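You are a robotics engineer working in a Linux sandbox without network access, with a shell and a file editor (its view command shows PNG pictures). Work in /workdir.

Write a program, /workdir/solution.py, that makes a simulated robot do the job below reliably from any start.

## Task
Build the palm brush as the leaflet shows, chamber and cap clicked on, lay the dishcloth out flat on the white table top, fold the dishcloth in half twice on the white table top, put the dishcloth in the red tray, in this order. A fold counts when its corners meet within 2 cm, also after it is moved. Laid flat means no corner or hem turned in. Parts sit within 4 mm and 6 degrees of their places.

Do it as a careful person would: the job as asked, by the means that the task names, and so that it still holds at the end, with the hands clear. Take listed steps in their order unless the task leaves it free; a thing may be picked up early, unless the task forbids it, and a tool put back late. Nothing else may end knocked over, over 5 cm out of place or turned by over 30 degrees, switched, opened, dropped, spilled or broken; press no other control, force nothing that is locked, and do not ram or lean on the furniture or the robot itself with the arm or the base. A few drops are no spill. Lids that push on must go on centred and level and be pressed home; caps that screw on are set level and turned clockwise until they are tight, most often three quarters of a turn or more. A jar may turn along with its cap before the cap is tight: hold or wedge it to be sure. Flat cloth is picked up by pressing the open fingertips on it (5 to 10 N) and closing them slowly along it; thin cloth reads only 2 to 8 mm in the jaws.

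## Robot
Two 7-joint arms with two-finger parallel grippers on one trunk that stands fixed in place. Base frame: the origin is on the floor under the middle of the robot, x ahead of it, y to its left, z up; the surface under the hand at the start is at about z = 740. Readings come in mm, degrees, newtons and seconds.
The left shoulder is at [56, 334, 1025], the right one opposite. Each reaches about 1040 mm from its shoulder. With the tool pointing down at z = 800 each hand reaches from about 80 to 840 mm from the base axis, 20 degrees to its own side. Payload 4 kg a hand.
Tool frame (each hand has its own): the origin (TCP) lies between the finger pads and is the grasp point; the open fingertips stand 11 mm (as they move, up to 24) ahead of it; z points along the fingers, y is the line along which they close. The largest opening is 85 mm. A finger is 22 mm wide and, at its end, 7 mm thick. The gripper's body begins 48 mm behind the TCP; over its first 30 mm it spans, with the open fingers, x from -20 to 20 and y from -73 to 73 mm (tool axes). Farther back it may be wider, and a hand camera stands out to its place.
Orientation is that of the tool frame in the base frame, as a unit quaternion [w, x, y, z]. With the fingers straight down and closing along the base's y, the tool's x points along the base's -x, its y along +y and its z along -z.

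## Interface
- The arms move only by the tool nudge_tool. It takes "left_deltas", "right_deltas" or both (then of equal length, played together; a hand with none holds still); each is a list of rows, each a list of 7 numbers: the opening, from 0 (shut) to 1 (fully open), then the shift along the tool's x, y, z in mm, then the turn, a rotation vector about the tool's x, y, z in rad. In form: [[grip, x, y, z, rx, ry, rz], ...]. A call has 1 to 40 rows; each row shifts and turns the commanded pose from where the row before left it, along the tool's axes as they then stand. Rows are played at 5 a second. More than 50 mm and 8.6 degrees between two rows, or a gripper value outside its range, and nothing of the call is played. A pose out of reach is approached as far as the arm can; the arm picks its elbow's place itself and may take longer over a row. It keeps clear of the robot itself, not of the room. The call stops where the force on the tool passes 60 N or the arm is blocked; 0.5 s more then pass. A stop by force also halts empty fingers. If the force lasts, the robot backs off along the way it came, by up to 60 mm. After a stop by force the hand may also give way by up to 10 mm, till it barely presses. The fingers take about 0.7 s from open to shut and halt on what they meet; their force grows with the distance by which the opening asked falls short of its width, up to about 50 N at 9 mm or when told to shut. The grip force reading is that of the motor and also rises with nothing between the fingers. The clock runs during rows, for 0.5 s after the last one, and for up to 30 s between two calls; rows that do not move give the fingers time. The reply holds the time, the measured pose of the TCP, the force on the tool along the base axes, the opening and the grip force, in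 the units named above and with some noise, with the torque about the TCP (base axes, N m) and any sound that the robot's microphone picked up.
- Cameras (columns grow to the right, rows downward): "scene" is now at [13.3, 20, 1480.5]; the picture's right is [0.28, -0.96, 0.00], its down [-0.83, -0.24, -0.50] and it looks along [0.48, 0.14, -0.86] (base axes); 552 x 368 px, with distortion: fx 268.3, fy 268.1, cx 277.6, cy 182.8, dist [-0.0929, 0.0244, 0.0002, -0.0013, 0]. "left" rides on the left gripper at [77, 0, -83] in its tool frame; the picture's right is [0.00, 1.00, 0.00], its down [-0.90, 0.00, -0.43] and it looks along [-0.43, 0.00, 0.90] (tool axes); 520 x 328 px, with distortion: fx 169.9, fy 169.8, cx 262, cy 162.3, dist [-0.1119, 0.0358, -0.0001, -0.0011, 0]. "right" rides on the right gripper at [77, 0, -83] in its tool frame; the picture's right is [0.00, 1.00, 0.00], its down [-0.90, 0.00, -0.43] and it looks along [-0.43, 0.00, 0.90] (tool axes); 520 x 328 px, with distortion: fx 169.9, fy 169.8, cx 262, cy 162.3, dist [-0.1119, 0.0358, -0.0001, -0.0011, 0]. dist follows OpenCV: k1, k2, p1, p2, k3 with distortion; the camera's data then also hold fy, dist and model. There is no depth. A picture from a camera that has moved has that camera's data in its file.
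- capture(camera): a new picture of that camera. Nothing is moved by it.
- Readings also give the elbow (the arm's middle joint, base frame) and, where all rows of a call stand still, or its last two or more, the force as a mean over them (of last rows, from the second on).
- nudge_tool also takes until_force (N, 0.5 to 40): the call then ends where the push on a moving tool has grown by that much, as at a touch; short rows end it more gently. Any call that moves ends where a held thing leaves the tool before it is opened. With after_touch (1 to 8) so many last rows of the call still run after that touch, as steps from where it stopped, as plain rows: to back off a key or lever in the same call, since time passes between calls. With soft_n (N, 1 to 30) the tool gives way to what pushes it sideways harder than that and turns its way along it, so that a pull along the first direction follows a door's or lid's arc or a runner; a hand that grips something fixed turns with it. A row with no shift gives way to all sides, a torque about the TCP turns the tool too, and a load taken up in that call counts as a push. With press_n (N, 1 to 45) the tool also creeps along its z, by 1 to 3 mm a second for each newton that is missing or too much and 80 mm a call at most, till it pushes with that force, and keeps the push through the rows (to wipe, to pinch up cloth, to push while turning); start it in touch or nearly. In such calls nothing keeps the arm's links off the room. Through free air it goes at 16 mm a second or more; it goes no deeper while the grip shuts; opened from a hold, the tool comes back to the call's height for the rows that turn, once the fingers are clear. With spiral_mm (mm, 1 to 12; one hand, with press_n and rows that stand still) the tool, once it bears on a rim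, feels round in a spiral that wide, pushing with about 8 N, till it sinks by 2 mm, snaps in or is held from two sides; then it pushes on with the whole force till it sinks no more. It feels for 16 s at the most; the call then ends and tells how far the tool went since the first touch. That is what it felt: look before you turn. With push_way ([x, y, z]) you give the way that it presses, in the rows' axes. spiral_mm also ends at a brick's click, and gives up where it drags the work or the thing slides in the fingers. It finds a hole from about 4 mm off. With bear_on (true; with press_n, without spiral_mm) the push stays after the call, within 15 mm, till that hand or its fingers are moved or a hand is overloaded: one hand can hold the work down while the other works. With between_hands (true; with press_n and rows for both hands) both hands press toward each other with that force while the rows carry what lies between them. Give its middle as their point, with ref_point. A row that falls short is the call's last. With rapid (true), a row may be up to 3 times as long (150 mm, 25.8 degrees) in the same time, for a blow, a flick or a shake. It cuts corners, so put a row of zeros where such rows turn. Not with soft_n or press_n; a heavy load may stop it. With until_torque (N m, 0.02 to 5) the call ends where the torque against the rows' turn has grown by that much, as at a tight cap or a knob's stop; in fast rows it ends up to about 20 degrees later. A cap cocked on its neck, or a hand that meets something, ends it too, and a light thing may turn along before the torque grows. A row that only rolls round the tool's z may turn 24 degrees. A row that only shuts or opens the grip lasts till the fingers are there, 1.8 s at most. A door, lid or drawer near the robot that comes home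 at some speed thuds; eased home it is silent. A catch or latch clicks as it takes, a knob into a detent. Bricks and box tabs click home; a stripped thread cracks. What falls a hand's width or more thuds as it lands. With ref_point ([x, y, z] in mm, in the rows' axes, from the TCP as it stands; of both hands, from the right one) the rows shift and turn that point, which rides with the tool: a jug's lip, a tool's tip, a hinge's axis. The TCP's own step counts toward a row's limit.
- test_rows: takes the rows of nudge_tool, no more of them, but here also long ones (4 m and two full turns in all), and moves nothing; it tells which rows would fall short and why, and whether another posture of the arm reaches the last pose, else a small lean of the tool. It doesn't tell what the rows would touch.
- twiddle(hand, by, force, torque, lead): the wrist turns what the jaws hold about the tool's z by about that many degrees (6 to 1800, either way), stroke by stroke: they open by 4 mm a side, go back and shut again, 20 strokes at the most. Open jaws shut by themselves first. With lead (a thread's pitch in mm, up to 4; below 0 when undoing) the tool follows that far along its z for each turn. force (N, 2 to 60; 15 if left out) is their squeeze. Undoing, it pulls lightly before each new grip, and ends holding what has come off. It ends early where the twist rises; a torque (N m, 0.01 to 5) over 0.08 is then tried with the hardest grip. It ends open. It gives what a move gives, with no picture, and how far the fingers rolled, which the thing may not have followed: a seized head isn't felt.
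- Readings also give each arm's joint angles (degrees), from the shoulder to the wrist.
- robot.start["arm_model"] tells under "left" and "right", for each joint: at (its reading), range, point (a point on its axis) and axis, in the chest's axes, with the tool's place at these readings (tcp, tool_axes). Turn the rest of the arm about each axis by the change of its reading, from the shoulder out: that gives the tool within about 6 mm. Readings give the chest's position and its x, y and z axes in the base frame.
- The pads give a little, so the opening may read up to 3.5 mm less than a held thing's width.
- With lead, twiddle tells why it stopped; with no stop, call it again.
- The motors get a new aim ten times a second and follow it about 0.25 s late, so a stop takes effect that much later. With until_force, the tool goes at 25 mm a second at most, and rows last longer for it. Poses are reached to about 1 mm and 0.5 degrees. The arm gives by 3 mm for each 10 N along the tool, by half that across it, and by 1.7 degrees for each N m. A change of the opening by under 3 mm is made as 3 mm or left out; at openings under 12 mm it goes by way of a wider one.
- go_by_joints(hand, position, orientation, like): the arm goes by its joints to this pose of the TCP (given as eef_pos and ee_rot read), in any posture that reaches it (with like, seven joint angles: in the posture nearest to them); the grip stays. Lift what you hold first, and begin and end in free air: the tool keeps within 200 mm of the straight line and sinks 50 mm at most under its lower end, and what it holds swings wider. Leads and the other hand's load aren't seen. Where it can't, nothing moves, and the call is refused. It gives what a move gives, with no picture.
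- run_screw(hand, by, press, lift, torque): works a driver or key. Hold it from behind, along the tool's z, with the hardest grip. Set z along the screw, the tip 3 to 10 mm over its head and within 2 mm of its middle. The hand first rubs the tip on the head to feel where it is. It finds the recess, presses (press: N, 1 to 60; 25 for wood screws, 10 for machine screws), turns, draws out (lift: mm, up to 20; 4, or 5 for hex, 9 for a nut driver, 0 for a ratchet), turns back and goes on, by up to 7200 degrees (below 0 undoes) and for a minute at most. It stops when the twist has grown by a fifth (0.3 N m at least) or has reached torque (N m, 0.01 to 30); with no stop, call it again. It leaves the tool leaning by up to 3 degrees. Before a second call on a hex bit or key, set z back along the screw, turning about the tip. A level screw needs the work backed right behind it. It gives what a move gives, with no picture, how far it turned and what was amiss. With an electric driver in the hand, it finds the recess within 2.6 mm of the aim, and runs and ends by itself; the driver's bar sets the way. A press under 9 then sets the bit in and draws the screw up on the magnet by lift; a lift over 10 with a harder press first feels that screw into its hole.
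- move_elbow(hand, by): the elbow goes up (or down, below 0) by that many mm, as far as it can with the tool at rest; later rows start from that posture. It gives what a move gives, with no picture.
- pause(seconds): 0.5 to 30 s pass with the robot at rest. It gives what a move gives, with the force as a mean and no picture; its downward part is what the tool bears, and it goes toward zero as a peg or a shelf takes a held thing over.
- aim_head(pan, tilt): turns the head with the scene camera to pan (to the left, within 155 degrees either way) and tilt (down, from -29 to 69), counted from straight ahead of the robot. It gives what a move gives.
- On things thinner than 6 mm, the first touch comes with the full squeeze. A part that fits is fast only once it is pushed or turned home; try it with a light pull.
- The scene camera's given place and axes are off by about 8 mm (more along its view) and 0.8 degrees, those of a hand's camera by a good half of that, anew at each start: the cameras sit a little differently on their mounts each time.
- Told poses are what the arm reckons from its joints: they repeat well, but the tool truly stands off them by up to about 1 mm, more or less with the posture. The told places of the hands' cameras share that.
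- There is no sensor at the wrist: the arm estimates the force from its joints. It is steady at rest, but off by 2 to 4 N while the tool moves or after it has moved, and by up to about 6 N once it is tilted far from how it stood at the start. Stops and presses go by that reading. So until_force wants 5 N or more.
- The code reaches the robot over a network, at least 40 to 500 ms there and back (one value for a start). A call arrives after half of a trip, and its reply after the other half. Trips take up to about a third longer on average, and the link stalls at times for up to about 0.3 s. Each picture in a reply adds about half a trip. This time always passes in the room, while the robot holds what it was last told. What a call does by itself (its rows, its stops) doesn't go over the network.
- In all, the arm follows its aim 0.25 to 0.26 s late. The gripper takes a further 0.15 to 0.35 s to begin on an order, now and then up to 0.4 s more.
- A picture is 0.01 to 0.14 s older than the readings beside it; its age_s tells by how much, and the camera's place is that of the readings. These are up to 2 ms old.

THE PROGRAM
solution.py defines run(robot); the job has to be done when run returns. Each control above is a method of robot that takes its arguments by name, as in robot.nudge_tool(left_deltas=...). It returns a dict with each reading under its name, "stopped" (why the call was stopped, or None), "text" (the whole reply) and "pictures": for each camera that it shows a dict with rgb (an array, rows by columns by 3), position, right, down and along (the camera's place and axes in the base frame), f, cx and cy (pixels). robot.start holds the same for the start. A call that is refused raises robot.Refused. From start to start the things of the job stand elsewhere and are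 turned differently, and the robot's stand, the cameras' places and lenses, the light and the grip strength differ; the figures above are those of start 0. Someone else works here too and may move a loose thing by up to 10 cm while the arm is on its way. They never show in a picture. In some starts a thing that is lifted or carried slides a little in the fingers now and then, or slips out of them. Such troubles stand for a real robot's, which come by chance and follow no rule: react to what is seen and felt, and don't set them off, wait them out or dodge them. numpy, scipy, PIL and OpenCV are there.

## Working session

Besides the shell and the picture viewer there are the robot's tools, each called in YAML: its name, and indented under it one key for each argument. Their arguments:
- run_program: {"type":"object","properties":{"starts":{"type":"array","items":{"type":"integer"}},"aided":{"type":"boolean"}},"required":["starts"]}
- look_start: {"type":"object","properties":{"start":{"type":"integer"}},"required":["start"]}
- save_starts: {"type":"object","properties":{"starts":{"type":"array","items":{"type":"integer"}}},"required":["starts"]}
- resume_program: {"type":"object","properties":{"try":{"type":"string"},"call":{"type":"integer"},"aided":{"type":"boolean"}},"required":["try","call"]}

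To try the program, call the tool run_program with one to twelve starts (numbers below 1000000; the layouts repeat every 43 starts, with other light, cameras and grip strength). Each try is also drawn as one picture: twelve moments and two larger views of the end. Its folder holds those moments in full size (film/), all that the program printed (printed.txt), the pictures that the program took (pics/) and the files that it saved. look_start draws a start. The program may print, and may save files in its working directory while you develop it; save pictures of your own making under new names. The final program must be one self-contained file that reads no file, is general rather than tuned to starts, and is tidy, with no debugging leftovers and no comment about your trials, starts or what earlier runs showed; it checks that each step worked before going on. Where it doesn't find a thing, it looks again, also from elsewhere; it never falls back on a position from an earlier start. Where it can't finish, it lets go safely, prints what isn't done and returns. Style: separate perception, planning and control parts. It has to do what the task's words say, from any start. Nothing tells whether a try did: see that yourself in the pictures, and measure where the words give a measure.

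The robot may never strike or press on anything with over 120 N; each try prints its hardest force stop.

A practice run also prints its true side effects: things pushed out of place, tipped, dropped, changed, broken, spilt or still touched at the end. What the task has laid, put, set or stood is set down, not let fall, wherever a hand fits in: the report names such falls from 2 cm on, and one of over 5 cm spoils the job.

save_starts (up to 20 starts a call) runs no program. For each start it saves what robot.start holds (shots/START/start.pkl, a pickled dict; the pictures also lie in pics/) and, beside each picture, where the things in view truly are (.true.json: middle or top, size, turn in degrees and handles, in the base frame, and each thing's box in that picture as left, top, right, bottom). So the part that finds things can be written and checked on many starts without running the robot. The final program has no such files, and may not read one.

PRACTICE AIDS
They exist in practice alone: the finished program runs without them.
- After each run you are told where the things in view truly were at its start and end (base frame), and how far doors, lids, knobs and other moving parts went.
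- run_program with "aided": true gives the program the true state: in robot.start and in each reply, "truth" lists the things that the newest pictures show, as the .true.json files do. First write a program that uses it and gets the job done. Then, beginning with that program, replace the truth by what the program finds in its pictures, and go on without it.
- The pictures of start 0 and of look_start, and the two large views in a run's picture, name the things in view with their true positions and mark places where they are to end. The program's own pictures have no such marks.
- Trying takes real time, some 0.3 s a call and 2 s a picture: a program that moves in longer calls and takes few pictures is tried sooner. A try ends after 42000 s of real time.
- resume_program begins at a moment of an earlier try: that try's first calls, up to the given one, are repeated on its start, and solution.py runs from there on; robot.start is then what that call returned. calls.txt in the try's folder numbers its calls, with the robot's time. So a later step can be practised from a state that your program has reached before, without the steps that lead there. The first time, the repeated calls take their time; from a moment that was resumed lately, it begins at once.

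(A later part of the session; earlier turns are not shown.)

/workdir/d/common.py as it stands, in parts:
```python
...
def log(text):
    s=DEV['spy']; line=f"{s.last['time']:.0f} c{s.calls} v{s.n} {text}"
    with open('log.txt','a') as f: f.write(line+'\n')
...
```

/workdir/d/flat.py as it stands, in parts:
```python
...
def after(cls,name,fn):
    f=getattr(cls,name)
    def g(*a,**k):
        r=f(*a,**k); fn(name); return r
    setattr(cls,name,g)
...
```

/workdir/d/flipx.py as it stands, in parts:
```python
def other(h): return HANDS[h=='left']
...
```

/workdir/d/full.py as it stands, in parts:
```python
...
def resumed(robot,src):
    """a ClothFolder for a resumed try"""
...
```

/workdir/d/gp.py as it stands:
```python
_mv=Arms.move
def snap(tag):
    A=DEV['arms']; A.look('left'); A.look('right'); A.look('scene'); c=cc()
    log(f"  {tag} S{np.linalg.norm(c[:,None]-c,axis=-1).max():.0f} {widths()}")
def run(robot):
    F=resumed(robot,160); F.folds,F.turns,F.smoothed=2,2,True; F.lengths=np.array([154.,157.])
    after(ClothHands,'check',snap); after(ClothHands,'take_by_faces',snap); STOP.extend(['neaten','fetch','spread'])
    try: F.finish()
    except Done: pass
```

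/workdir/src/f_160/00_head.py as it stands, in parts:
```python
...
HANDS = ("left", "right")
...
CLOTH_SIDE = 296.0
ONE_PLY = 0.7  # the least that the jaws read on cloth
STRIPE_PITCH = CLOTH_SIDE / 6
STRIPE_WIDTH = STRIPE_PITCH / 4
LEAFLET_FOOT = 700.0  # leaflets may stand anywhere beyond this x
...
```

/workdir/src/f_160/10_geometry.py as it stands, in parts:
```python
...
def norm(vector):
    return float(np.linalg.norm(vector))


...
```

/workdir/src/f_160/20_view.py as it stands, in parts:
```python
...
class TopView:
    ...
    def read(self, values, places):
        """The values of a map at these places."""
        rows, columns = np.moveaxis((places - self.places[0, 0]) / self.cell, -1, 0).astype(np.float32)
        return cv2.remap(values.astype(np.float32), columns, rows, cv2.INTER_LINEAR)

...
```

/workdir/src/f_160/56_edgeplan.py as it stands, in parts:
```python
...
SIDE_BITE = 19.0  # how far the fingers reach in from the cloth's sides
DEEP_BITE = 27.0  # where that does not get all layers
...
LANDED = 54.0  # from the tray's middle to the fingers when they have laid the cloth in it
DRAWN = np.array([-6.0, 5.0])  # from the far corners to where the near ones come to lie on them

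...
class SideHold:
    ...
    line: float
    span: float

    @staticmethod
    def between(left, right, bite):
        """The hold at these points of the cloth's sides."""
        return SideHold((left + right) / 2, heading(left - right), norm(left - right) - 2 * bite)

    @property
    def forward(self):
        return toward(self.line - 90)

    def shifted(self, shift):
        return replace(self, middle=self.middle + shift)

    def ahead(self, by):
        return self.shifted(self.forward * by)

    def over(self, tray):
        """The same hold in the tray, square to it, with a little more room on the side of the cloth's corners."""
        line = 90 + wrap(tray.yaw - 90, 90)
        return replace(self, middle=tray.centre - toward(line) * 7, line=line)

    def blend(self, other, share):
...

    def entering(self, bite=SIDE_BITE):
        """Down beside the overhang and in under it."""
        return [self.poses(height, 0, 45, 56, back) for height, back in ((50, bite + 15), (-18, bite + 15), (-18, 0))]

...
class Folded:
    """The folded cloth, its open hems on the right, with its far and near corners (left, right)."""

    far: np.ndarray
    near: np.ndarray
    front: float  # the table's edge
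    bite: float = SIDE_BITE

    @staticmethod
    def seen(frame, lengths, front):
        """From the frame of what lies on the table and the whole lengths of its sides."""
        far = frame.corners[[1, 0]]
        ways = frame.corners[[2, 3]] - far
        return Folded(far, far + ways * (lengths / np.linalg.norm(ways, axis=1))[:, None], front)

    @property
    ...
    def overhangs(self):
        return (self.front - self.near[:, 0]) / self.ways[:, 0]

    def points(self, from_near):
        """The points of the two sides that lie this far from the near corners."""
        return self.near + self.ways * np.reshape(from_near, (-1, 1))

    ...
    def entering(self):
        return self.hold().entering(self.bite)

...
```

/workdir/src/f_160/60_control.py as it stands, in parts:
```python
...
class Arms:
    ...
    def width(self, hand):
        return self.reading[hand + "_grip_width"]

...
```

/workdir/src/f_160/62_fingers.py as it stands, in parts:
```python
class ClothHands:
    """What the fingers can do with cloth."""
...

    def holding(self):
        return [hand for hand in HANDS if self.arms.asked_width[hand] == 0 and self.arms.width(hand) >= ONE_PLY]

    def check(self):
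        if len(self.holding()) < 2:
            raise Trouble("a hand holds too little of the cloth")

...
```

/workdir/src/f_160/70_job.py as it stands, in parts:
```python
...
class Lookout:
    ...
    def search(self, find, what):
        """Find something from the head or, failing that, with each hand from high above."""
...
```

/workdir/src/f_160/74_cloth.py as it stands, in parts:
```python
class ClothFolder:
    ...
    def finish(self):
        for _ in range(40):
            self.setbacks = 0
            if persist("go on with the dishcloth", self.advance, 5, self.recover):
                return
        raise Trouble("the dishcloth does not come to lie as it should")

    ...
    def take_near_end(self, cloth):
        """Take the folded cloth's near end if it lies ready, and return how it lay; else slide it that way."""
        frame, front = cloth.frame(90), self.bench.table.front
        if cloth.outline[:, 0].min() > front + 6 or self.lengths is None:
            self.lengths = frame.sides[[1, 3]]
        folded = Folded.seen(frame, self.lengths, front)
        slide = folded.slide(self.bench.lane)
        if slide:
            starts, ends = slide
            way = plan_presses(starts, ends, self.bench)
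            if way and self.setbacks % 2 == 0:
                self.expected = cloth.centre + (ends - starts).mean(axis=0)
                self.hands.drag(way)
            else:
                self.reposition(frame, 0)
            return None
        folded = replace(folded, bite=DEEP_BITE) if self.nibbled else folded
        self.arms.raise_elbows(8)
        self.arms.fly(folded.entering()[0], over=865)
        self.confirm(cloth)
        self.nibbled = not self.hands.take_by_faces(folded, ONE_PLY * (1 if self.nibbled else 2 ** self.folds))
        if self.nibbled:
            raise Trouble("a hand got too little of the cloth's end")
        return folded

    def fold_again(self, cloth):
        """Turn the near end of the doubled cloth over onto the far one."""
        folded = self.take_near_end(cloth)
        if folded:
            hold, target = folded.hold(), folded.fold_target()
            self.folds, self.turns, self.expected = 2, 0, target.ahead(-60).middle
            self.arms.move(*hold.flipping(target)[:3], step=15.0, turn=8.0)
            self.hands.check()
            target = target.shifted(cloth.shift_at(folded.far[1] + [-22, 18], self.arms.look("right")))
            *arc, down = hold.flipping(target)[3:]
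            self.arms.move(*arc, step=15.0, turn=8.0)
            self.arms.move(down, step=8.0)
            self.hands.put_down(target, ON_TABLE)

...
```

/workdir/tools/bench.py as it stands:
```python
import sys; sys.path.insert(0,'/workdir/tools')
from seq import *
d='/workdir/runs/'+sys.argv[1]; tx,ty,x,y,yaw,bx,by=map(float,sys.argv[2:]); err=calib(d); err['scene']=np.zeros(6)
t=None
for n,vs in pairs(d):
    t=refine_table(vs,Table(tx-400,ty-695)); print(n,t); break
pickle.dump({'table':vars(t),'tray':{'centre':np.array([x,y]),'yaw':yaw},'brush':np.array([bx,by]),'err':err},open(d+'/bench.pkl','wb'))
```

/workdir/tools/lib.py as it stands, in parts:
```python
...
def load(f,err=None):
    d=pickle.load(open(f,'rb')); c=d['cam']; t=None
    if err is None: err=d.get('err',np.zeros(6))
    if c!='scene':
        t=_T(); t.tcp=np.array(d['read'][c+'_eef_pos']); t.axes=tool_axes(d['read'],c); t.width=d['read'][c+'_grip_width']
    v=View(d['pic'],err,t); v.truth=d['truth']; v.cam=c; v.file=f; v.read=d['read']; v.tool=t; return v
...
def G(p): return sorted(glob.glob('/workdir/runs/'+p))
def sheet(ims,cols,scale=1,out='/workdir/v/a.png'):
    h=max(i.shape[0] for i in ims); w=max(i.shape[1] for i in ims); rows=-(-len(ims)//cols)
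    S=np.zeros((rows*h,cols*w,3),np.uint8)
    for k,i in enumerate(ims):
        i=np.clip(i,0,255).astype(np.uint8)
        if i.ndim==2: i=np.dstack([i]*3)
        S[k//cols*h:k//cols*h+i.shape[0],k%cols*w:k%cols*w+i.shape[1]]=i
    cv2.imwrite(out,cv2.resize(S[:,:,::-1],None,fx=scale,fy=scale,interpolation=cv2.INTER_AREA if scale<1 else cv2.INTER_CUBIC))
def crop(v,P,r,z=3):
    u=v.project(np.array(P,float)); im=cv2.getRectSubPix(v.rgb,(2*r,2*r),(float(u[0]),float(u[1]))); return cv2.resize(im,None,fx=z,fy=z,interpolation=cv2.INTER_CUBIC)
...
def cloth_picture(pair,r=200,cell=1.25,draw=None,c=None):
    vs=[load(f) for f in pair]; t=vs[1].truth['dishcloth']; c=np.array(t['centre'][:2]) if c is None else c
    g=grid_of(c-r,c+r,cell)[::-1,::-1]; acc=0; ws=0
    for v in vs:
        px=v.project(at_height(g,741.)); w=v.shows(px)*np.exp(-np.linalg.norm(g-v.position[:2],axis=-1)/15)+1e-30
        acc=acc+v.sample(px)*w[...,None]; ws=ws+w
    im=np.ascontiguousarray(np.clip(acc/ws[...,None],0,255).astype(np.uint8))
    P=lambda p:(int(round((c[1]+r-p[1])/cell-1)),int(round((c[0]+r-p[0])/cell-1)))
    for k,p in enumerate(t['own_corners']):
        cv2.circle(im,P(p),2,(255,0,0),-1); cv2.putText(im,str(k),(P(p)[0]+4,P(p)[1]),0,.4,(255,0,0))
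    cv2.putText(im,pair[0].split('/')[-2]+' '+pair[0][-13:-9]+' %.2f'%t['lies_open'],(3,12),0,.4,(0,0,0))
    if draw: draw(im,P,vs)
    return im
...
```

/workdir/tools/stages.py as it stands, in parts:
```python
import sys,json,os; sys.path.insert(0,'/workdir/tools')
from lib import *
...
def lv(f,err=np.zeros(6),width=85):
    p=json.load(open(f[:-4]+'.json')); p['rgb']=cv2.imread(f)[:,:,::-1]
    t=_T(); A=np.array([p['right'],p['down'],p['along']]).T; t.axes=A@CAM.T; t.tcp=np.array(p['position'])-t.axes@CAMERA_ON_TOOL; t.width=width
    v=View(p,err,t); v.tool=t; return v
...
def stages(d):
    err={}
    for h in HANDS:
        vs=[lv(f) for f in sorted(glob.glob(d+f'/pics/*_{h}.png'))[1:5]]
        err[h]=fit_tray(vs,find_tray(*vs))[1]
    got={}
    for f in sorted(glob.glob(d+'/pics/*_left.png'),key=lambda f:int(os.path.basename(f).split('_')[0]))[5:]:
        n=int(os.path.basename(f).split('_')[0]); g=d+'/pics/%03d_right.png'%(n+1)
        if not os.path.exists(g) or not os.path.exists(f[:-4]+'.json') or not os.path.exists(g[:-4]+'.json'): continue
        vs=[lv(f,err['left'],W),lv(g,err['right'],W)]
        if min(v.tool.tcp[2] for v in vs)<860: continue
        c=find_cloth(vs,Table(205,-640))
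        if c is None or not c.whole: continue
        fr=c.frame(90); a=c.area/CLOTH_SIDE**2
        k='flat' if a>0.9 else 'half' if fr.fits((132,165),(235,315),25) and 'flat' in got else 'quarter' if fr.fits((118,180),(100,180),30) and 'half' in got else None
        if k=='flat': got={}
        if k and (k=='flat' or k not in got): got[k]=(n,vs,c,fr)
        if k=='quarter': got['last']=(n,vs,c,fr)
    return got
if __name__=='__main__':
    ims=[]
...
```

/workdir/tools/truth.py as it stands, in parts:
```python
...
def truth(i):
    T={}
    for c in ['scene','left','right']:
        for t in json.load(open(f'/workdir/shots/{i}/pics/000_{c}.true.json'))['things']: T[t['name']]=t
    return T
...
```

```bash
cd /workdir; cat runs/161_start1021/log.txt; python - <<'P'
import sys; sys.path.insert(0,'tools')
from lib import *
fs=G('161_start1021/v*.pkl'); ims=[]
for f in fs:
    n=int(f.split('/')[-1][1:4])
    if 7<=n<=15:
        v=load(f); 
        im=v.rgb[20:240,140:380] if v.cam!='scene' else crop(v,v.truth['dishcloth']['centre'],55,2)
        im=cv2.resize(im,(400,366)); cv2.putText(im,f.split('/')[-1],(3,12),0,.4,(255,255,0)); ims.append(im)
sheet(ims,3)
P
```

```text
593 c4 v3 SEEN 0.28 top 18 SPREAD 20 c0(0,0,z0) c2(10,15,z3) c3(-1,2,z3) c1(12,12,z10) | a0.23 [146,132,160,135] [4,4,1,1] put_in_tray
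606 c12 v6   faces w3.3 f31 w3.3 f44 like 0.87 over [21. 20.] pulled [ 1. -1.]
606 c15 v9   take_by_faces S22 w3.3 f31 w3.3 f44 like 0.00
612 c19 v12   check S25 w3.0 f29 w3.3 f44 like 0.00
618 c23 v15   check S26 w3.0 f30 w3.3 f44 like 0.00
618 c25 v17   tray n2 err [ 5. -1.] -0
629 c29 v19   landed S22 0(51,58,33) 3(43,63,35) 2(35,71,27) 1(45,69,21) w3.3 3.7
652 c36 v19   by joints g l [-70,88,-118,112,-128,-77,-12]>[-41,17,-2,87,0,76,69]
656 c39 v21 SEEN 0.26 top 23 SPREAD 14 c1(0,0,z5) c2(-2,2,z6) c3(8,-5,z7) c0(7,-6,z13) | a0.26 [154,152,150,150] [7,8,2,2] neaten
```

View /workdir/v/a.png

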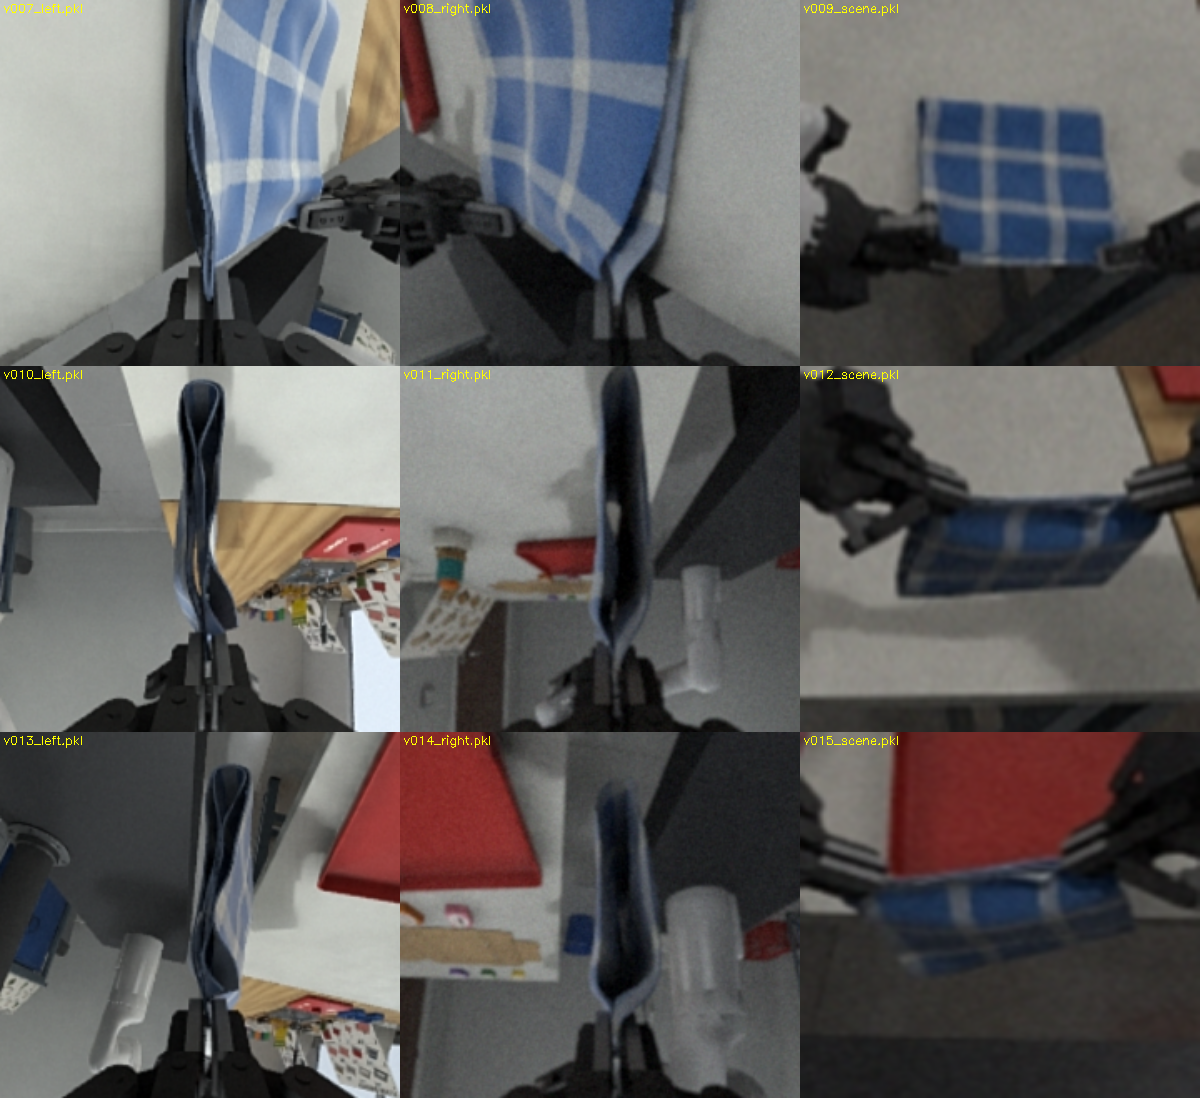

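```bash
cd /workdir
python - <<'P'
import glob,re
for f in sorted(glob.glob('/workdir/runs/1[3-6]?_start*/log.txt')):
    if int(f.split('/')[3][:3]) not in (137,138,142,150,157): continue
    L=open(f).read().split('\n')
    i=[k for k,l in enumerate(L) if 'shift seen' in l]
    if not i: continue
    i=i[0]; pre=[l for l in L[:i] if 'SEEN' in l][-1]; fa=[l for l in L[:i] if 'faces' in l][-1]; post=[l for l in L[i:] if 'SEEN' in l]
    if not post or 'SPREAD' not in post[0]: continue
    g=lambda l:re.search(r'SPREAD (\d+)',l)[1]+':'+''.join('(%s)'%x for x in re.findall(r'\((-?\d+,-?\d+),',l)[2:]) if 'SPREAD' in l else ''
    last=[l for l in post if 'put_in_tray' in l]
    print(f.split('/')[3][:3],f.split('/')[3][9:],re.sub(r'[ .]+',' ',fa.split('over')[1]),re.sub(r'[ .]+',' ',L[i].split('shift')[1]),g(post[0]),'>',last and g(last[-1]),last and re.search(r'\| a\S+ (\S+)',last[-1])[1])
P
sed -n '/def shift_at/,/^def /p' f/30_cloth.py
```

```text
137 101  [19 20 ] pulled [0 0 ]  seen [2 1] true [1 0 ] 9:(-4,2)(-5,1) > 14:(2,-2)(5,-1) [144,123,144,121]
137 102  [20 22 ] pulled [-7 4 ]  seen [-8 4] true [-7 4 ] 9:(-5,-2)(-5,-1) > 13:(3,3)(6,3) [148,123,149,122]
137 103  [19 18 ] pulled [-6 -2 ]  seen [-5 -1] true [-6 -2 ] 8:(0,1)(-1,3) > 12:(1,4)(2,1) [152,129,147,125]
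137 104  [18 21 ] pulled [-5 -1 ]  seen [-3 1] true [-7 -2 ] 17:(-3,-1)(-3,11) > 16:(2,2)(1,-9) [145,127,151,122]
137 105  [18 21 ] pulled [-13 -3 ]  seen [-13 -2] true [-14 -4 ] 9:(-5,-1)(-6,0) > 16:(3,3)(5,2) [147,118,148,117]
137 106  [17 20 ] pulled [-2 -1 ]  seen [-3 0] true [-2 -1 ] 7:(-1,2)(-3,1) > 11:(1,-2)(4,-1) [147,123,145,123]
137 107  [20 21 ] pulled [-3 1 ]  seen [-2 2] true [-2 1 ] 7:(-3,-4)(-3,-2) > 13:(2,4)(4,3) [146,124,142,122]
137 108  [21 20 ] pulled [-2 0 ]  seen [-4 1] true [-2 0 ] 12:(-6,3)(-9,2) > 14:(5,-2)(10,0) [147,125,144,123]
137 109  [18 17 ] pulled [-6 -1 ]  seen [-3 1] true [-7 -1 ] 10:(4,3)(3,5) > 12:(-4,-4)(-3,-5) [145,132,154,123]
137 110  [18 21 ] pulled [-6 0 ]  seen [-7 0] true [-6 0 ] 9:(-6,-3)(-6,-1) > 14:(3,4)(5,3) [145,120,143,119]
138 112  [20 15 ] pulled [-8 4 ]  seen [-5 6] true [-8 5 ] 11:(-3,-1)(-4,3) > 10:(3,2)(4,-2) [145,126,146,124]
138 113  [21 20 ] pulled [0 0 ]  seen [1 0] true [3 1 ] 26:(-6,-12)(-5,-13) > 21:(-1,3)(0,17) [145,127,160,136]
142 119  [19 19 ] pulled [-1 0 ]  seen [-1 0] true [5 2 ] 16:(0,-2)(-7,-6) > 26:(1,9)(5,12) [149,126,153,128]
142 120  [19 21 ] pulled [-4 3 ]  seen [-2 3] true [-3 3 ] 10:(-3,-8)(-4,-6) > 23:(-2,10)(4,13) [149,122,147,130]
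142 121  [19 19 ] pulled [-1 0 ]  seen [0 1] true [-1 0 ] 8:(-4,-5)(-5,-3) > 13:(4,6)(6,4) [146,121,148,124]
150 132  [20 22 ] pulled [-1 0 ]  seen [2 3] true [5 6 ] 17:(1,-2)(-9,-13) > 19:(11,15)(11,14) [146,132,159,135]
150 134  [21 19 ] pulled [0 0 ]  seen [3 1] true [0 0 ] 21:(5,-7)(-4,-8) > 19:(-1,4)(13,12) [146,124,157,128]
150 136  [17 23 ] pulled [0 0 ]  seen [-1 0] true [0 0 ] 13:(-1,-1)(-10,-4) > 18:(11,9)(12,7) [145,128,147,120]
150 137  [19 23 ] pulled [-12 7 ]  seen [-7 7] true [-5 9 ] 9:(-3,-1)(-3,1) > 15:(1,3)(2,2) [144,118,144,129]
150 142  [18 18 ] pulled [-2 -1 ]  seen [-3 0] true [-2 -1 ] 6:(-1,-1)(-1,0) > 11:(-1,2)(0,2) [149,121,150,132]
150 145  [20 21 ] pulled [-12 -4 ]  seen [-13 -2] true [-13 -4 ] 11:(-7,-6)(-5,-2) > 12:(6,6)(5,4) [149,123,148,123]
150 153  [19 21 ] pulled [-2 -1 ]  seen [-3 0] true [-2 -1 ] 11:(-7,-8)(-8,-5) > 16:(6,8)(8,8) [145,123,148,123]
150 154  [20 18 ] pulled [-1 0 ]  seen [1 2] true [0 1 ] 7:(0,1)(0,1) > 8:(2,3)(2,0) [149,128,144,128]
150 155  [20 16 ] pulled [-4 3 ]  seen [-4 2] true [-4 3 ] 7:(-2,-2)(0,1) > 8:(2,2)(1,1) [150,131,145,131]
150 156  [19 22 ] pulled [-5 -3 ]  seen [-6 -1] true [-5 -3 ] 12:(-3,-2)(-9,-3) > 19:(7,6)(9,4) [147,125,147,117]
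157 134  [20 21 ] pulled [-13 9 ]  seen [-8 9] true [-7 12 ] 12:(-3,-3)(4,4) > 10:(2,3)(-3,-1) [147,133,145,131]
157 158  [19 21 ] pulled [-12 -2 ]  seen [-11 -1] true [-12 -2 ] 14:(-6,3)(-11,3) > 19:(3,-2)(9,1) [145,122,147,126]
157 167  [18 20 ] pulled [-2 1 ]  seen [0 1] true [-2 1 ] 8:(-1,1)(0,3) > 9:(0,1)(0,-1) [150,130,146,121]
157 177  [26 17 ] pulled [-10 -5 ]  seen [-12 -4] true [-10 -6 ] 12:(-1,-2)(-9,-6) > 19:(11,9)(13,12) [147,129,152,116]
157 180  [20 20 ] pulled [0 0 ]  seen [0 3] true [4 1 ] 26:(-11,-14)(-8,-10) > 26:(6,15)(6,12) [147,129,154,132]
157 196  [18 21 ] pulled [-11 1 ]  seen [-9 2] true [-8 2 ] 8:(-3,0)(-4,1) > 13:(1,1)(4,2) [147,120,148,120]
157 204  [20 21 ] pulled [-5 4 ]  seen [-4 4] true [-2 5 ] 9:(-4,-6)(-3,-4) > 16:(4,7)(5,6) [146,124,149,129]
157 223  [19 21 ] pulled [-9 4 ]  seen [-5 5] true [-5 6 ] 8:(2,0)(0,1) > 9:(-3,0)(0,1) [149,129,149,131]
    def shift_at(self, place, view):
        """How far the pattern around a place has moved by the time of a later picture; zero if it is not found."""
        reach = 18
        top = TopView(view, TABLE_Z + 3, place - 32 - reach, place + 32 + reach, 1.0)
        before = np.nan_to_num(self.blue_at(top.places[reach:-reach, reach:-reach]))
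        matches = cv2.matchTemplate(blueness(top), before, cv2.TM_CCOEFF_NORMED)
        return (np.array(np.unravel_index(matches.argmax(), matches.shape)) - reach) * (matches.max() > 0.8)


def blueness(top):
```

```bash
cd /workdir; cat > tools/hang.py <<'P'
import sys; sys.path.insert(0,'/workdir/tools')
from stages import *
def hanging(d):
    for f in sorted(glob.glob(d+'/pics/*_left.json'),key=lambda f:int(os.path.basename(f).split('_')[0])):
        p=json.load(open(f)); n=int(os.path.basename(f).split('_')[0]); g=d+'/pics/%03d_right.png'%(n+1)
        if p['along'][1]<-0.85 and p['down'][2]>0.8 and os.path.exists(g[:-4]+'.json'):
            yield n,[lv(f[:-4]+'png',width=4),lv(g,width=4)]
if __name__=='__main__':
    ims=[]
    for d in sum((G(p+'*') for p in sys.argv[1:]),[]):
        for n,vs in hanging(d):
            im=np.hstack([v.rgb[20:210,185:365] for v in vs]); im=cv2.resize(im,None,fx=.62,fy=.62,interpolation=cv2.INTER_AREA)
            cv2.putText(im,d.split('/')[-1].replace('_start',' '),(3,10),0,.36,(255,255,0)); ims.append(im)
    sheet(ims,6)
P
python tools/hang.py 150 157 159 160
```

```text
(no output)
```

View /workdir/v/a.png

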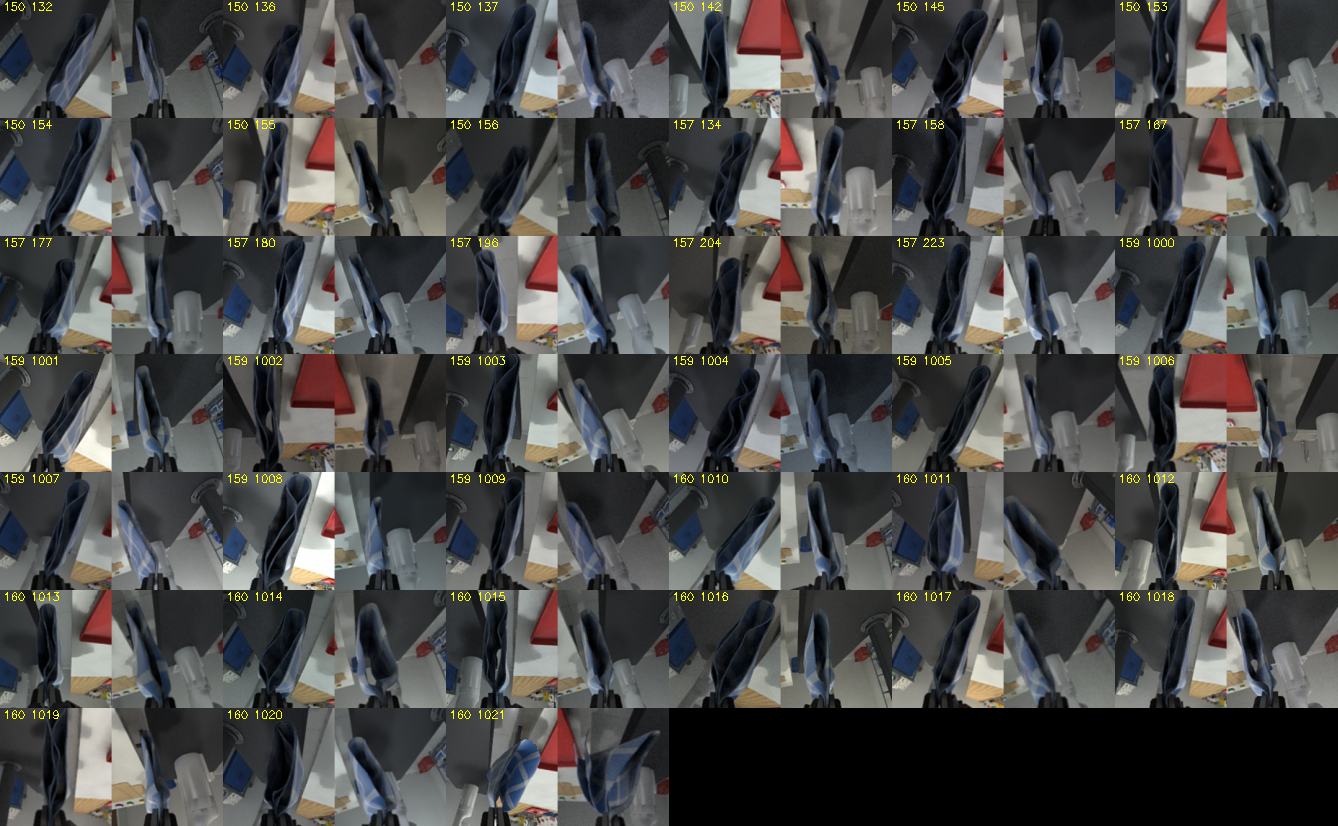

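```bash
cd /workdir; cat tools/ed.py; python - <<'P'
def sub(f,a,b):
    s=open(f).read(); assert s.count(a)==1,(f,a,s.count(a)); open(f,'w').write(s.replace(a,b))
sub('f/00_head.py','''ONE_PLY = 0.7  # the least that the jaws read on cloth
''','''ONE_PLY = 0.7  # the least that the jaws read on cloth
ALL_PLIES = {1: 1.4, 2: 2.9}  # and on all its layers, by the number of folds
''')
sub('f/56_edgeplan.py','DRAWN = np.array([-6.0, 5.0])','DRAWN = np.array([-6.0, 7.0])')
sub('f/56_edgeplan.py','    bite: float = SIDE_BITE\n','    least_bite: float = SIDE_BITE\n')
sub('f/56_edgeplan.py','''    def points(self, from_near):
''','''    @property
    def bite(self):
        """Deeper where the end is broader than its layers, since these then lie shifted against each other."""
        excess = norm(self.near[0] - self.near[1]) - CLOTH_SIDE / 2
        return float(np.clip(SIDE_BITE + 0.75 * excess, self.least_bite, DEEP_BITE))

    def points(self, from_near):
''')
sub('f/56_edgeplan.py','def entering(self, bite=SIDE_BITE):','def entering(self, bite):')
sub('f/74_cloth.py','replace(folded, bite=DEEP_BITE)','replace(folded, least_bite=DEEP_BITE)')
sub('f/74_cloth.py','ONE_PLY * (1 if self.nibbled else 2 ** self.folds)','ONE_PLY if self.nibbled else ALL_PLIES[self.folds]')
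sub('f/62_fingers.py','''    def holding(self):
        return [hand for hand in HANDS if self.arms.asked_width[hand] == 0 and self.arms.width(hand) >= ONE_PLY]

    def check(self):
        if len(self.holding()) < 2:
''','''    def holding(self, thickness=ONE_PLY):
        return [hand for hand in HANDS if self.arms.asked_width[hand] == 0 and self.arms.width(hand) >= thickness]

    def check(self, thickness=ONE_PLY):
        if len(self.holding(thickness)) < 2:
''')
sub('f/74_cloth.py','''step=15.0, turn=8.0)
            self.hands.check()
            target =''','''step=15.0, turn=8.0)
            self.hands.check(ALL_PLIES[1])
            target =''')
sub('f/74_cloth.py','''            self.hands.check()
            start, target''','''            self.hands.check(ALL_PLIES[2])
            start, target''')
sub('f/74_cloth.py','''            self.hands.check()
            if self.update_tray''','''            self.hands.check(ALL_PLIES[2])
            if self.update_tray''')
P
cat > d/ck.py <<'P'
_ck=ClothHands.check
def _check(s,th=ONE_PLY):
    if th>1: log(f"  held {th} "+' '.join(f"w{s.arms.width(h)}" for h in HANDS))
    _ck(s,th)
ClothHands.check=_check
_en=Folded.entering
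def _ent(s): DEV['over']=f"{s.overhangs.round()} bite {s.bite:.0f}"; return _en(s)
Folded.entering=_ent
P
sed -i "s/STOP.extend(\['neaten',/STOP.extend([/; s/after(ClothHands,'check',snap); after(ClothHands,'take_by_faces',snap); //" d/gp.py
./mk cloth full stat tl ck gp
```

```text
def sub(f,a,b,n=1):
    f='/workdir/'+f; s=open(f).read(); assert a in s,(f,a); open(f,'w').write(s.replace(a,b,n))
def between(f,a,b,new):
    """replace from the start of a up to (not including) b"""
    f='/workdir/'+f; s=open(f).read(); i=s.index(a); j=s.index(b,i+1) if b else len(s); open(f,'w').write(s[:i]+new+s[j:])
```

resume_program:
  try: "160_start1021"
  call: 299
  aided: true

```text
start 1021: the program crashed; ended at 594 s after 4 calls; force stops 0; side effects: none; picture: runs/162_start1021/film.png
truly, at the start (base frame, mm): drip dish middle [617.0, 73.0, 756.0], turned 9.0 degrees; drain grid middle [570.0, 192.0, 748.0], turned -81.0 degrees; bristle head middle [654.0, 310.0, 758.0], turned 176.0 degrees; soap chamber middle [686.0, 416.0, 759.0], turned -136.0 degrees; push cap middle [766.0, 151.0, 750.0], turned 159.0 degrees; dishcloth middle [622.0, -170.0, 760.0], its own corners [[603.0, -132.0, 741.0], [578.0, -220.0, 741.0], [694.0, -279.0, 741.0], [724.0, -73.0, 745.0]], 29% lying open; white table top top [660.0, 250.0, 740.0], turned 90.0 degrees; set tray top [395.0, 193.0, 744.0], turned -81.0 degrees; rose soap middle [420.0, 415.0, 749.0], turned -95.0 degrees; sandal soap middle [505.0, 415.0, 749.0], turned -81.0 degrees; sampler box right side middle [472.0, 514.0, 741.0], turned to -0.0 degrees (shut 90.0, open 0.0); sampler box right front ear middle [382.0, 514.0, 741.0], turned to -0.0 degrees (shut 90.0, open 0.0); red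 tray middle [395.0, 193.0, 754.0], turned -81.0 degrees; sampler box right back ear middle [561.0, 514.0, 741.0], turned to 0.0 degrees (shut 90.0, open 0.0); sampler box right lid wing middle [648.0, 525.0, 741.0], turned to 0.0 degrees (shut 90.0, open 0.0); sampler box middle [472.0, 620.0, 741.0], turned -90.0 degrees
truly, at the end (base frame, mm): drip dish middle [618.0, 73.0, 756.0], turned 9.0 degrees; bristle head middle [616.0, 73.0, 782.0], turned -103.0 degrees; soap chamber middle [616.0, 73.0, 812.0], turned 114.0 degrees; push cap middle [616.0, 73.0, 835.0], turned 63.0 degrees; dishcloth middle [317.0, -246.0, 743.0], its own corners [[244.0, -182.0, 740.0], [256.0, -170.0, 750.0], [254.0, -167.0, 743.0], [243.0, -180.0, 743.0]], 28% lying open; white table top top [660.0, 250.0, 740.0], turned 90.0 degrees; set tray top [395.0, 193.0, 744.0], turned -81.0 degrees; red tray middle [395.0, 193.0, 754.0], turned -81.0 degrees; sweeper cover middle [630.0, -580.0, 757.0], turned -90.0 degrees
truly, parts that move: sampler box right side turns from 90 (shut) to 0 (open) degrees: -0 at the start, -0 to -0 on the way, -0 at the end; sampler box right front ear turns from 90 (shut) to 0 (open) degrees: -0 at the start, -0 to -0 on the way, -0 at the end; sampler box right back ear turns from 90 (shut) to 0 (open) degrees: 0 at the start, 0 to 0 on the way, 0 at the end; sampler box right lid wing turns from 90 (shut) to 0 (open) degrees: 0 at the start, 0 to 0 on the way, 0 at the end
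Traceback (most recent call last):
  File "solution.py", line 2664, in run
    try: F.finish()
         ~~~~~~~~^^
  File "solution.py", line 2157, in finish
    if persist("go on with the dishcloth", self.advance, 5, self.recover):
       ~~~~~~~^^^^^^^^^^^^^^^^^^^^^^^^^^^^^^^^^^^^^^^^^^^^^^^^^^^^^^^^^^^
  File "solution.py", line 1804, in persist
    return step()
  File "solution.py", line 2166, in advance
    step(cloth)
    ~~~~^^^^^^^
  File "solution.py", line 2389, in put_in_tray
    folded, arms = self.take_near_end(cloth), self.arms
                   ~~~~~~~~~~~~~~~~~~^^^^^^^
  File "solution.py", line 2345, in take_near_end
    slide = folded.slide(self.bench.lane)
                         ^^^^^^^^^^^^^^^
  File "solution.py", line 928, in lane
    return float(max(np.arange(self.table.right + 110, -170, 10), key=merit))
                 ~~~^^^^^^^^^^^^^^^^^^^^^^^^^^^^^^^^^^^^^^^^^^^^^^^^^^^^^^^^
  File "solution.py", line 925, in merit
    gap = min(map(self.clearance, hold.entering() + hold.flipping(target) + target.leaving(ON_TABLE)))
                                  ~~~~~~~~~~~~~^^
TypeError: SideHold.entering() missing 1 required positional argument: 'bite'
```

```bash
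cd /workdir; cat runs/162_start1021/log.txt; ./mk
```

```text
593 c4 v3 SEEN 0.28 top 18 SPREAD 20 c0(0,0,z0) c2(10,15,z3) c3(-1,2,z3) c1(12,12,z10) | a0.23 [146,131,161,135] [4,3,1,2] put_in_tray
```

```bash
cd /workdir; sed -i 's/def entering(self, bite):/def entering(self, bite=SIDE_BITE):/' f/56_edgeplan.py; ./mk cloth full stat tl ck gp
```

```text
(no output)
```

resume_program:
  try: "160_start1021"
  call: 299
  aided: true

```text
start 1021: the program ran to its end; ended at 676 s after 39 calls; force stops 0; side effects: none; picture: runs/163_start1021/film.png
truly, at the start (base frame, mm): drip dish middle [617.0, 73.0, 756.0], turned 9.0 degrees; drain grid middle [570.0, 192.0, 748.0], turned -81.0 degrees; bristle head middle [654.0, 310.0, 758.0], turned 176.0 degrees; soap chamber middle [686.0, 416.0, 759.0], turned -136.0 degrees; push cap middle [766.0, 151.0, 750.0], turned 159.0 degrees; dishcloth middle [622.0, -170.0, 760.0], its own corners [[603.0, -132.0, 741.0], [578.0, -220.0, 741.0], [694.0, -279.0, 741.0], [724.0, -73.0, 745.0]], 29% lying open; white table top top [660.0, 250.0, 740.0], turned 90.0 degrees; set tray top [395.0, 193.0, 744.0], turned -81.0 degrees; rose soap middle [420.0, 415.0, 749.0], turned -95.0 degrees; sandal soap middle [505.0, 415.0, 749.0], turned -81.0 degrees; sampler box right side middle [472.0, 514.0, 741.0], turned to -0.0 degrees (shut 90.0, open 0.0); sampler box right front ear middle [382.0, 514.0, 741.0], turned to -0.0 degrees (shut 90.0, open 0.0); red tray middle [395.0, 193.0, 754.0], turned -81.0 degrees; sampler box right back ear middle [561.0, 514.0, 741.0], turned to 0.0 degrees (shut 90.0, open 0.0); sampler box right lid wing middle [648.0, 525.0, 741.0], turned to 0.0 degrees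 (shut 90.0, open 0.0); sampler box middle [472.0, 620.0, 741.0], turned -90.0 degrees
truly, at the end (base frame, mm): drip dish middle [618.0, 73.0, 756.0], turned 9.0 degrees; bristle head middle [616.0, 73.0, 782.0], turned -103.0 degrees; soap chamber middle [616.0, 73.0, 812.0], turned 114.0 degrees; push cap middle [616.0, 73.0, 835.0], turned 63.0 degrees; dishcloth middle [394.0, 182.0, 748.0], its own corners [[457.0, 258.0, 751.0], [449.0, 261.0, 745.0], [450.0, 267.0, 748.0], [458.0, 259.0, 748.0]], 27% lying open; white table top top [660.0, 250.0, 740.0], turned 90.0 degrees; set tray top [395.0, 193.0, 744.0], turned -81.0 degrees; rose soap middle [420.0, 415.0, 749.0], turned -95.0 degrees; red tray middle [395.0, 193.0, 754.0], turned -81.0 degrees; sandal soap middle [505.0, 415.0, 749.0], turned -81.0 degrees; sampler box right front ear middle [382.0, 514.0, 741.0], turned to -0.0 degrees (shut 90.0, open 0.0); sampler box right side middle [472.0, 514.0, 741.0], turned to -0.0 degrees (shut 90.0, open 0.0); sampler box right back ear middle [561.0, 514.0, 741.0], turned to 0.0 degrees (shut 90.0, open 0.0); sampler box front wall middle [383.0, 620.0, 741.0], turned to -0.0 degrees (shut 90.0, open 0.0); sampler box wall top middle [355.0, 620.0, 741.0], turned to -0.0 degrees (shut 90.0, open 0.0); sampler box inner wall middle [328.0, 620.0, 741.0], turned to -0.0 degrees (shut 90.0, open 0.0)
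truly, parts that move: sampler box right side turns from 90 (shut) to 0 (open) degrees: -0 at the start, -0 to -0 on the way, -0 at the end; sampler box right front ear turns from 90 (shut) to 0 (open) degrees: -0 at the start, -0 to -0 on the way, -0 at the end; sampler box right back ear turns from 90 (shut) to 0 (open) degrees: 0 at the start, 0 to 0 on the way, 0 at the end; sampler box right lid wing turns from 90 (shut) to 0 (open) degrees: 0 at the start, 0 to 0 on the way, 0 at the end; sampler box front wall turns from 90 (shut) to 0 (open) degrees: -0 at the start, -0 to -0 on the way, -0 at the end; sampler box inner wall turns from 90 (shut) to 0 (open) degrees: -0 at the start, -0 to -0 on the way, -0 at the end; sampler box back wall turns from 90 (shut) to 0 (open) degrees: -0 at the start, -0 to -0 on the way, -0 at the end; sampler box lid turns from 90 (shut) to 0 (open) degrees: -0 at the start, -0 to -0 on the way, -0 at the end
```

```bash
cd /workdir; cat runs/163_start1021/log.txt; ./mk
```

```text
593 c4 v3 SEEN 0.28 top 18 SPREAD 20 c0(0,0,z0) c2(10,15,z3) c3(-1,2,z3) c1(12,12,z10) | a0.23 [146,131,161,135] [4,3,1,2] put_in_tray
605 c12 v6   faces w4.1 f34 w3.7 f44 like 0.87 over [22. 20.] bite 27 pulled [ 1. -2.]
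610 c13 v6   held 2.9 w3.7 w3.3
616 c14 v6   held 2.9 w3.7 w3.3
616 c16 v8   tray n2 err [ 5. -1.] -0
626 c20 v10   landed S27 0(52,55,41) 3(39,63,40) 2(33,72,33) 1(44,72,21) w4.1 3.7
651 c27 v10   by joints g l [-68,89,-119,113,-126,-78,-15]>[-42,17,-3,87,1,76,69]
655 c30 v12 SEEN 0.26 top 23 SPREAD 13 c1(0,0,z5) c2(0,5,z8) c3(8,-3,z8) c0(8,-5,z12) | a0.26 [154,153,150,153] [6,8,4,3] neaten
675 c39 v14 SEEN 0.27 top 23 SPREAD 12 c1(0,0,z5) c2(1,6,z8) c3(9,-2,z8) c0(8,-3,z11) | a0.26 [155,156,148,152] [6,9,4,2] None
```

```bash
cd /workdir; cat > d/gq.py <<'P'
_bite=Folded.bite; _tk=ClothHands.take_by_faces
Folded.bite=property(lambda s: _bite.fget(s) if DEV.get('once') else 16.0)
def _tk2(s,f,th): return _tk(s,f,th if DEV.get('once') else .7)
ClothHands.take_by_faces=_tk2
after(ClothFolder,'recover',lambda n: DEV.update(once=1))
def run(robot):
    F=resumed(robot,160); F.folds,F.turns,F.smoothed=2,2,True; F.lengths=np.array([154.,157.]); DEV['max']=32
    try: F.finish()
    except Done: pass
P
./mk cloth full stat tl ck gq
```

```text
(no output)
```

resume_program:
  try: "160_start1021"
  call: 299
  aided: true

```text
start 1021: the program ran to its end; ended at 674 s after 39 calls; force stops 0; side effects: none; picture: runs/164_start1021/film.png
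truly, at the start (base frame, mm): drip dish middle [617.0, 73.0, 756.0], turned 9.0 degrees; drain grid middle [570.0, 192.0, 748.0], turned -81.0 degrees; bristle head middle [654.0, 310.0, 758.0], turned 176.0 degrees; soap chamber middle [686.0, 416.0, 759.0], turned -136.0 degrees; push cap middle [766.0, 151.0, 750.0], turned 159.0 degrees; dishcloth middle [622.0, -170.0, 760.0], its own corners [[603.0, -132.0, 741.0], [578.0, -220.0, 741.0], [694.0, -279.0, 741.0], [724.0, -73.0, 745.0]], 29% lying open; white table top top [660.0, 250.0, 740.0], turned 90.0 degrees; set tray top [395.0, 193.0, 744.0], turned -81.0 degrees; rose soap middle [420.0, 415.0, 749.0], turned -95.0 degrees; sandal soap middle [505.0, 415.0, 749.0], turned -81.0 degrees; sampler box right side middle [472.0, 514.0, 741.0], turned to -0.0 degrees (shut 90.0, open 0.0); sampler box right front ear middle [382.0, 514.0, 741.0], turned to -0.0 degrees (shut 90.0, open 0.0); red tray middle [395.0, 193.0, 754.0], turned -81.0 degrees; sampler box right back ear middle [561.0, 514.0, 741.0], turned to 0.0 degrees (shut 90.0, open 0.0); sampler box right lid wing middle [648.0, 525.0, 741.0], turned to 0.0 degrees (shut 90.0, open 0.0); sampler box middle [472.0, 620.0, 741.0], turned -90.0 degrees
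truly, at the end (base frame, mm): drip dish middle [618.0, 73.0, 756.0], turned 9.0 degrees; bristle head middle [616.0, 73.0, 782.0], turned -103.0 degrees; soap chamber middle [616.0, 73.0, 812.0], turned 114.0 degrees; push cap middle [616.0, 73.0, 835.0], turned 63.0 degrees; dishcloth middle [395.0, 198.0, 748.0], its own corners [[451.0, 278.0, 751.0], [441.0, 289.0, 745.0], [440.0, 288.0, 747.0], [451.0, 279.0, 748.0]], 27% lying open; white table top top [660.0, 250.0, 740.0], turned 90.0 degrees; set tray top [395.0, 193.0, 744.0], turned -81.0 degrees; rose soap middle [420.0, 415.0, 749.0], turned -95.0 degrees; red tray middle [395.0, 193.0, 754.0], turned -81.0 degrees; sandal soap middle [505.0, 415.0, 749.0], turned -81.0 degrees; sampler box right front ear middle [382.0, 514.0, 741.0], turned to -0.0 degrees (shut 90.0, open 0.0); sampler box right side middle [472.0, 514.0, 741.0], turned to -0.0 degrees (shut 90.0, open 0.0); sampler box right back ear middle [561.0, 514.0, 741.0], turned to 0.0 degrees (shut 90.0, open 0.0); sampler box front wall middle [383.0, 620.0, 741.0], turned to -0.0 degrees (shut 90.0, open 0.0); sampler box wall top middle [355.0, 620.0, 741.0], turned to -0.0 degrees (shut 90.0, open 0.0); sampler box inner wall middle [328.0, 620.0, 741.0], turned to -0.0 degrees (shut 90.0, open 0.0)
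truly, parts that move: sampler box right side turns from 90 (shut) to 0 (open) degrees: -0 at the start, -0 to -0 on the way, -0 at the end; sampler box right front ear turns from 90 (shut) to 0 (open) degrees: -0 at the start, -0 to -0 on the way, -0 at the end; sampler box right back ear turns from 90 (shut) to 0 (open) degrees: 0 at the start, 0 to 0 on the way, 0 at the end; sampler box right lid wing turns from 90 (shut) to 0 (open) degrees: 0 at the start, 0 to 0 on the way, 0 at the end; sampler box front wall turns from 90 (shut) to 0 (open) degrees: -0 at the start, -0 to -0 on the way, -0 at the end; sampler box inner wall turns from 90 (shut) to 0 (open) degrees: -0 at the start, -0 to -0 on the way, -0 at the end; sampler box back wall turns from 90 (shut) to 0 (open) degrees: -0 at the start, -0 to -0 on the way, -0 at the end; sampler box lid turns from 90 (shut) to 0 (open) degrees: -0 at the start, -0 to -0 on the way, -0 at the end
```

```bash
cd /workdir; grep -v 'by joints' runs/164_start1021/log.txt | cut -c1-170; ./mk
```

```text
593 c4 v3 SEEN 0.28 top 18 SPREAD 20 c0(0,0,z0) c2(10,15,z3) c3(-1,2,z3) c1(12,12,z10) | a0.23 [146,131,161,135] [4,3,1,2] put_in_tray
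605 c12 v6   faces w3.7 f32 w3.0 f43 like 0.87 over [22. 20.] bite 16 pulled [-2. -1.]
610 c13 v6   held 2.9 w3.3 w3.0
615 c14 v6   held 2.9 w3.3 w3.0
615 c16 v8   tray n2 err [ 5. -1.] -0
626 c20 v10   landed S24 0(56,54,31) 3(50,61,34) 2(40,72,30) 1(47,71,21) w3.7 3.0
653 c30 v12 SEEN 0.27 top 23 SPREAD 18 c1(0,0,z5) c2(-1,-1,z8) c3(9,-10,z8) c0(8,-15,z11) | a0.26 [156,155,150,149] [6,9,4,2] neaten
673 c39 v14 SEEN 0.27 top 23 SPREAD 16 c1(0,0,z5) c2(-1,-1,z7) c3(10,-10,z8) c0(10,-11,z11) | a0.26 [157,155,147,148] [5,9,3,2] None
```

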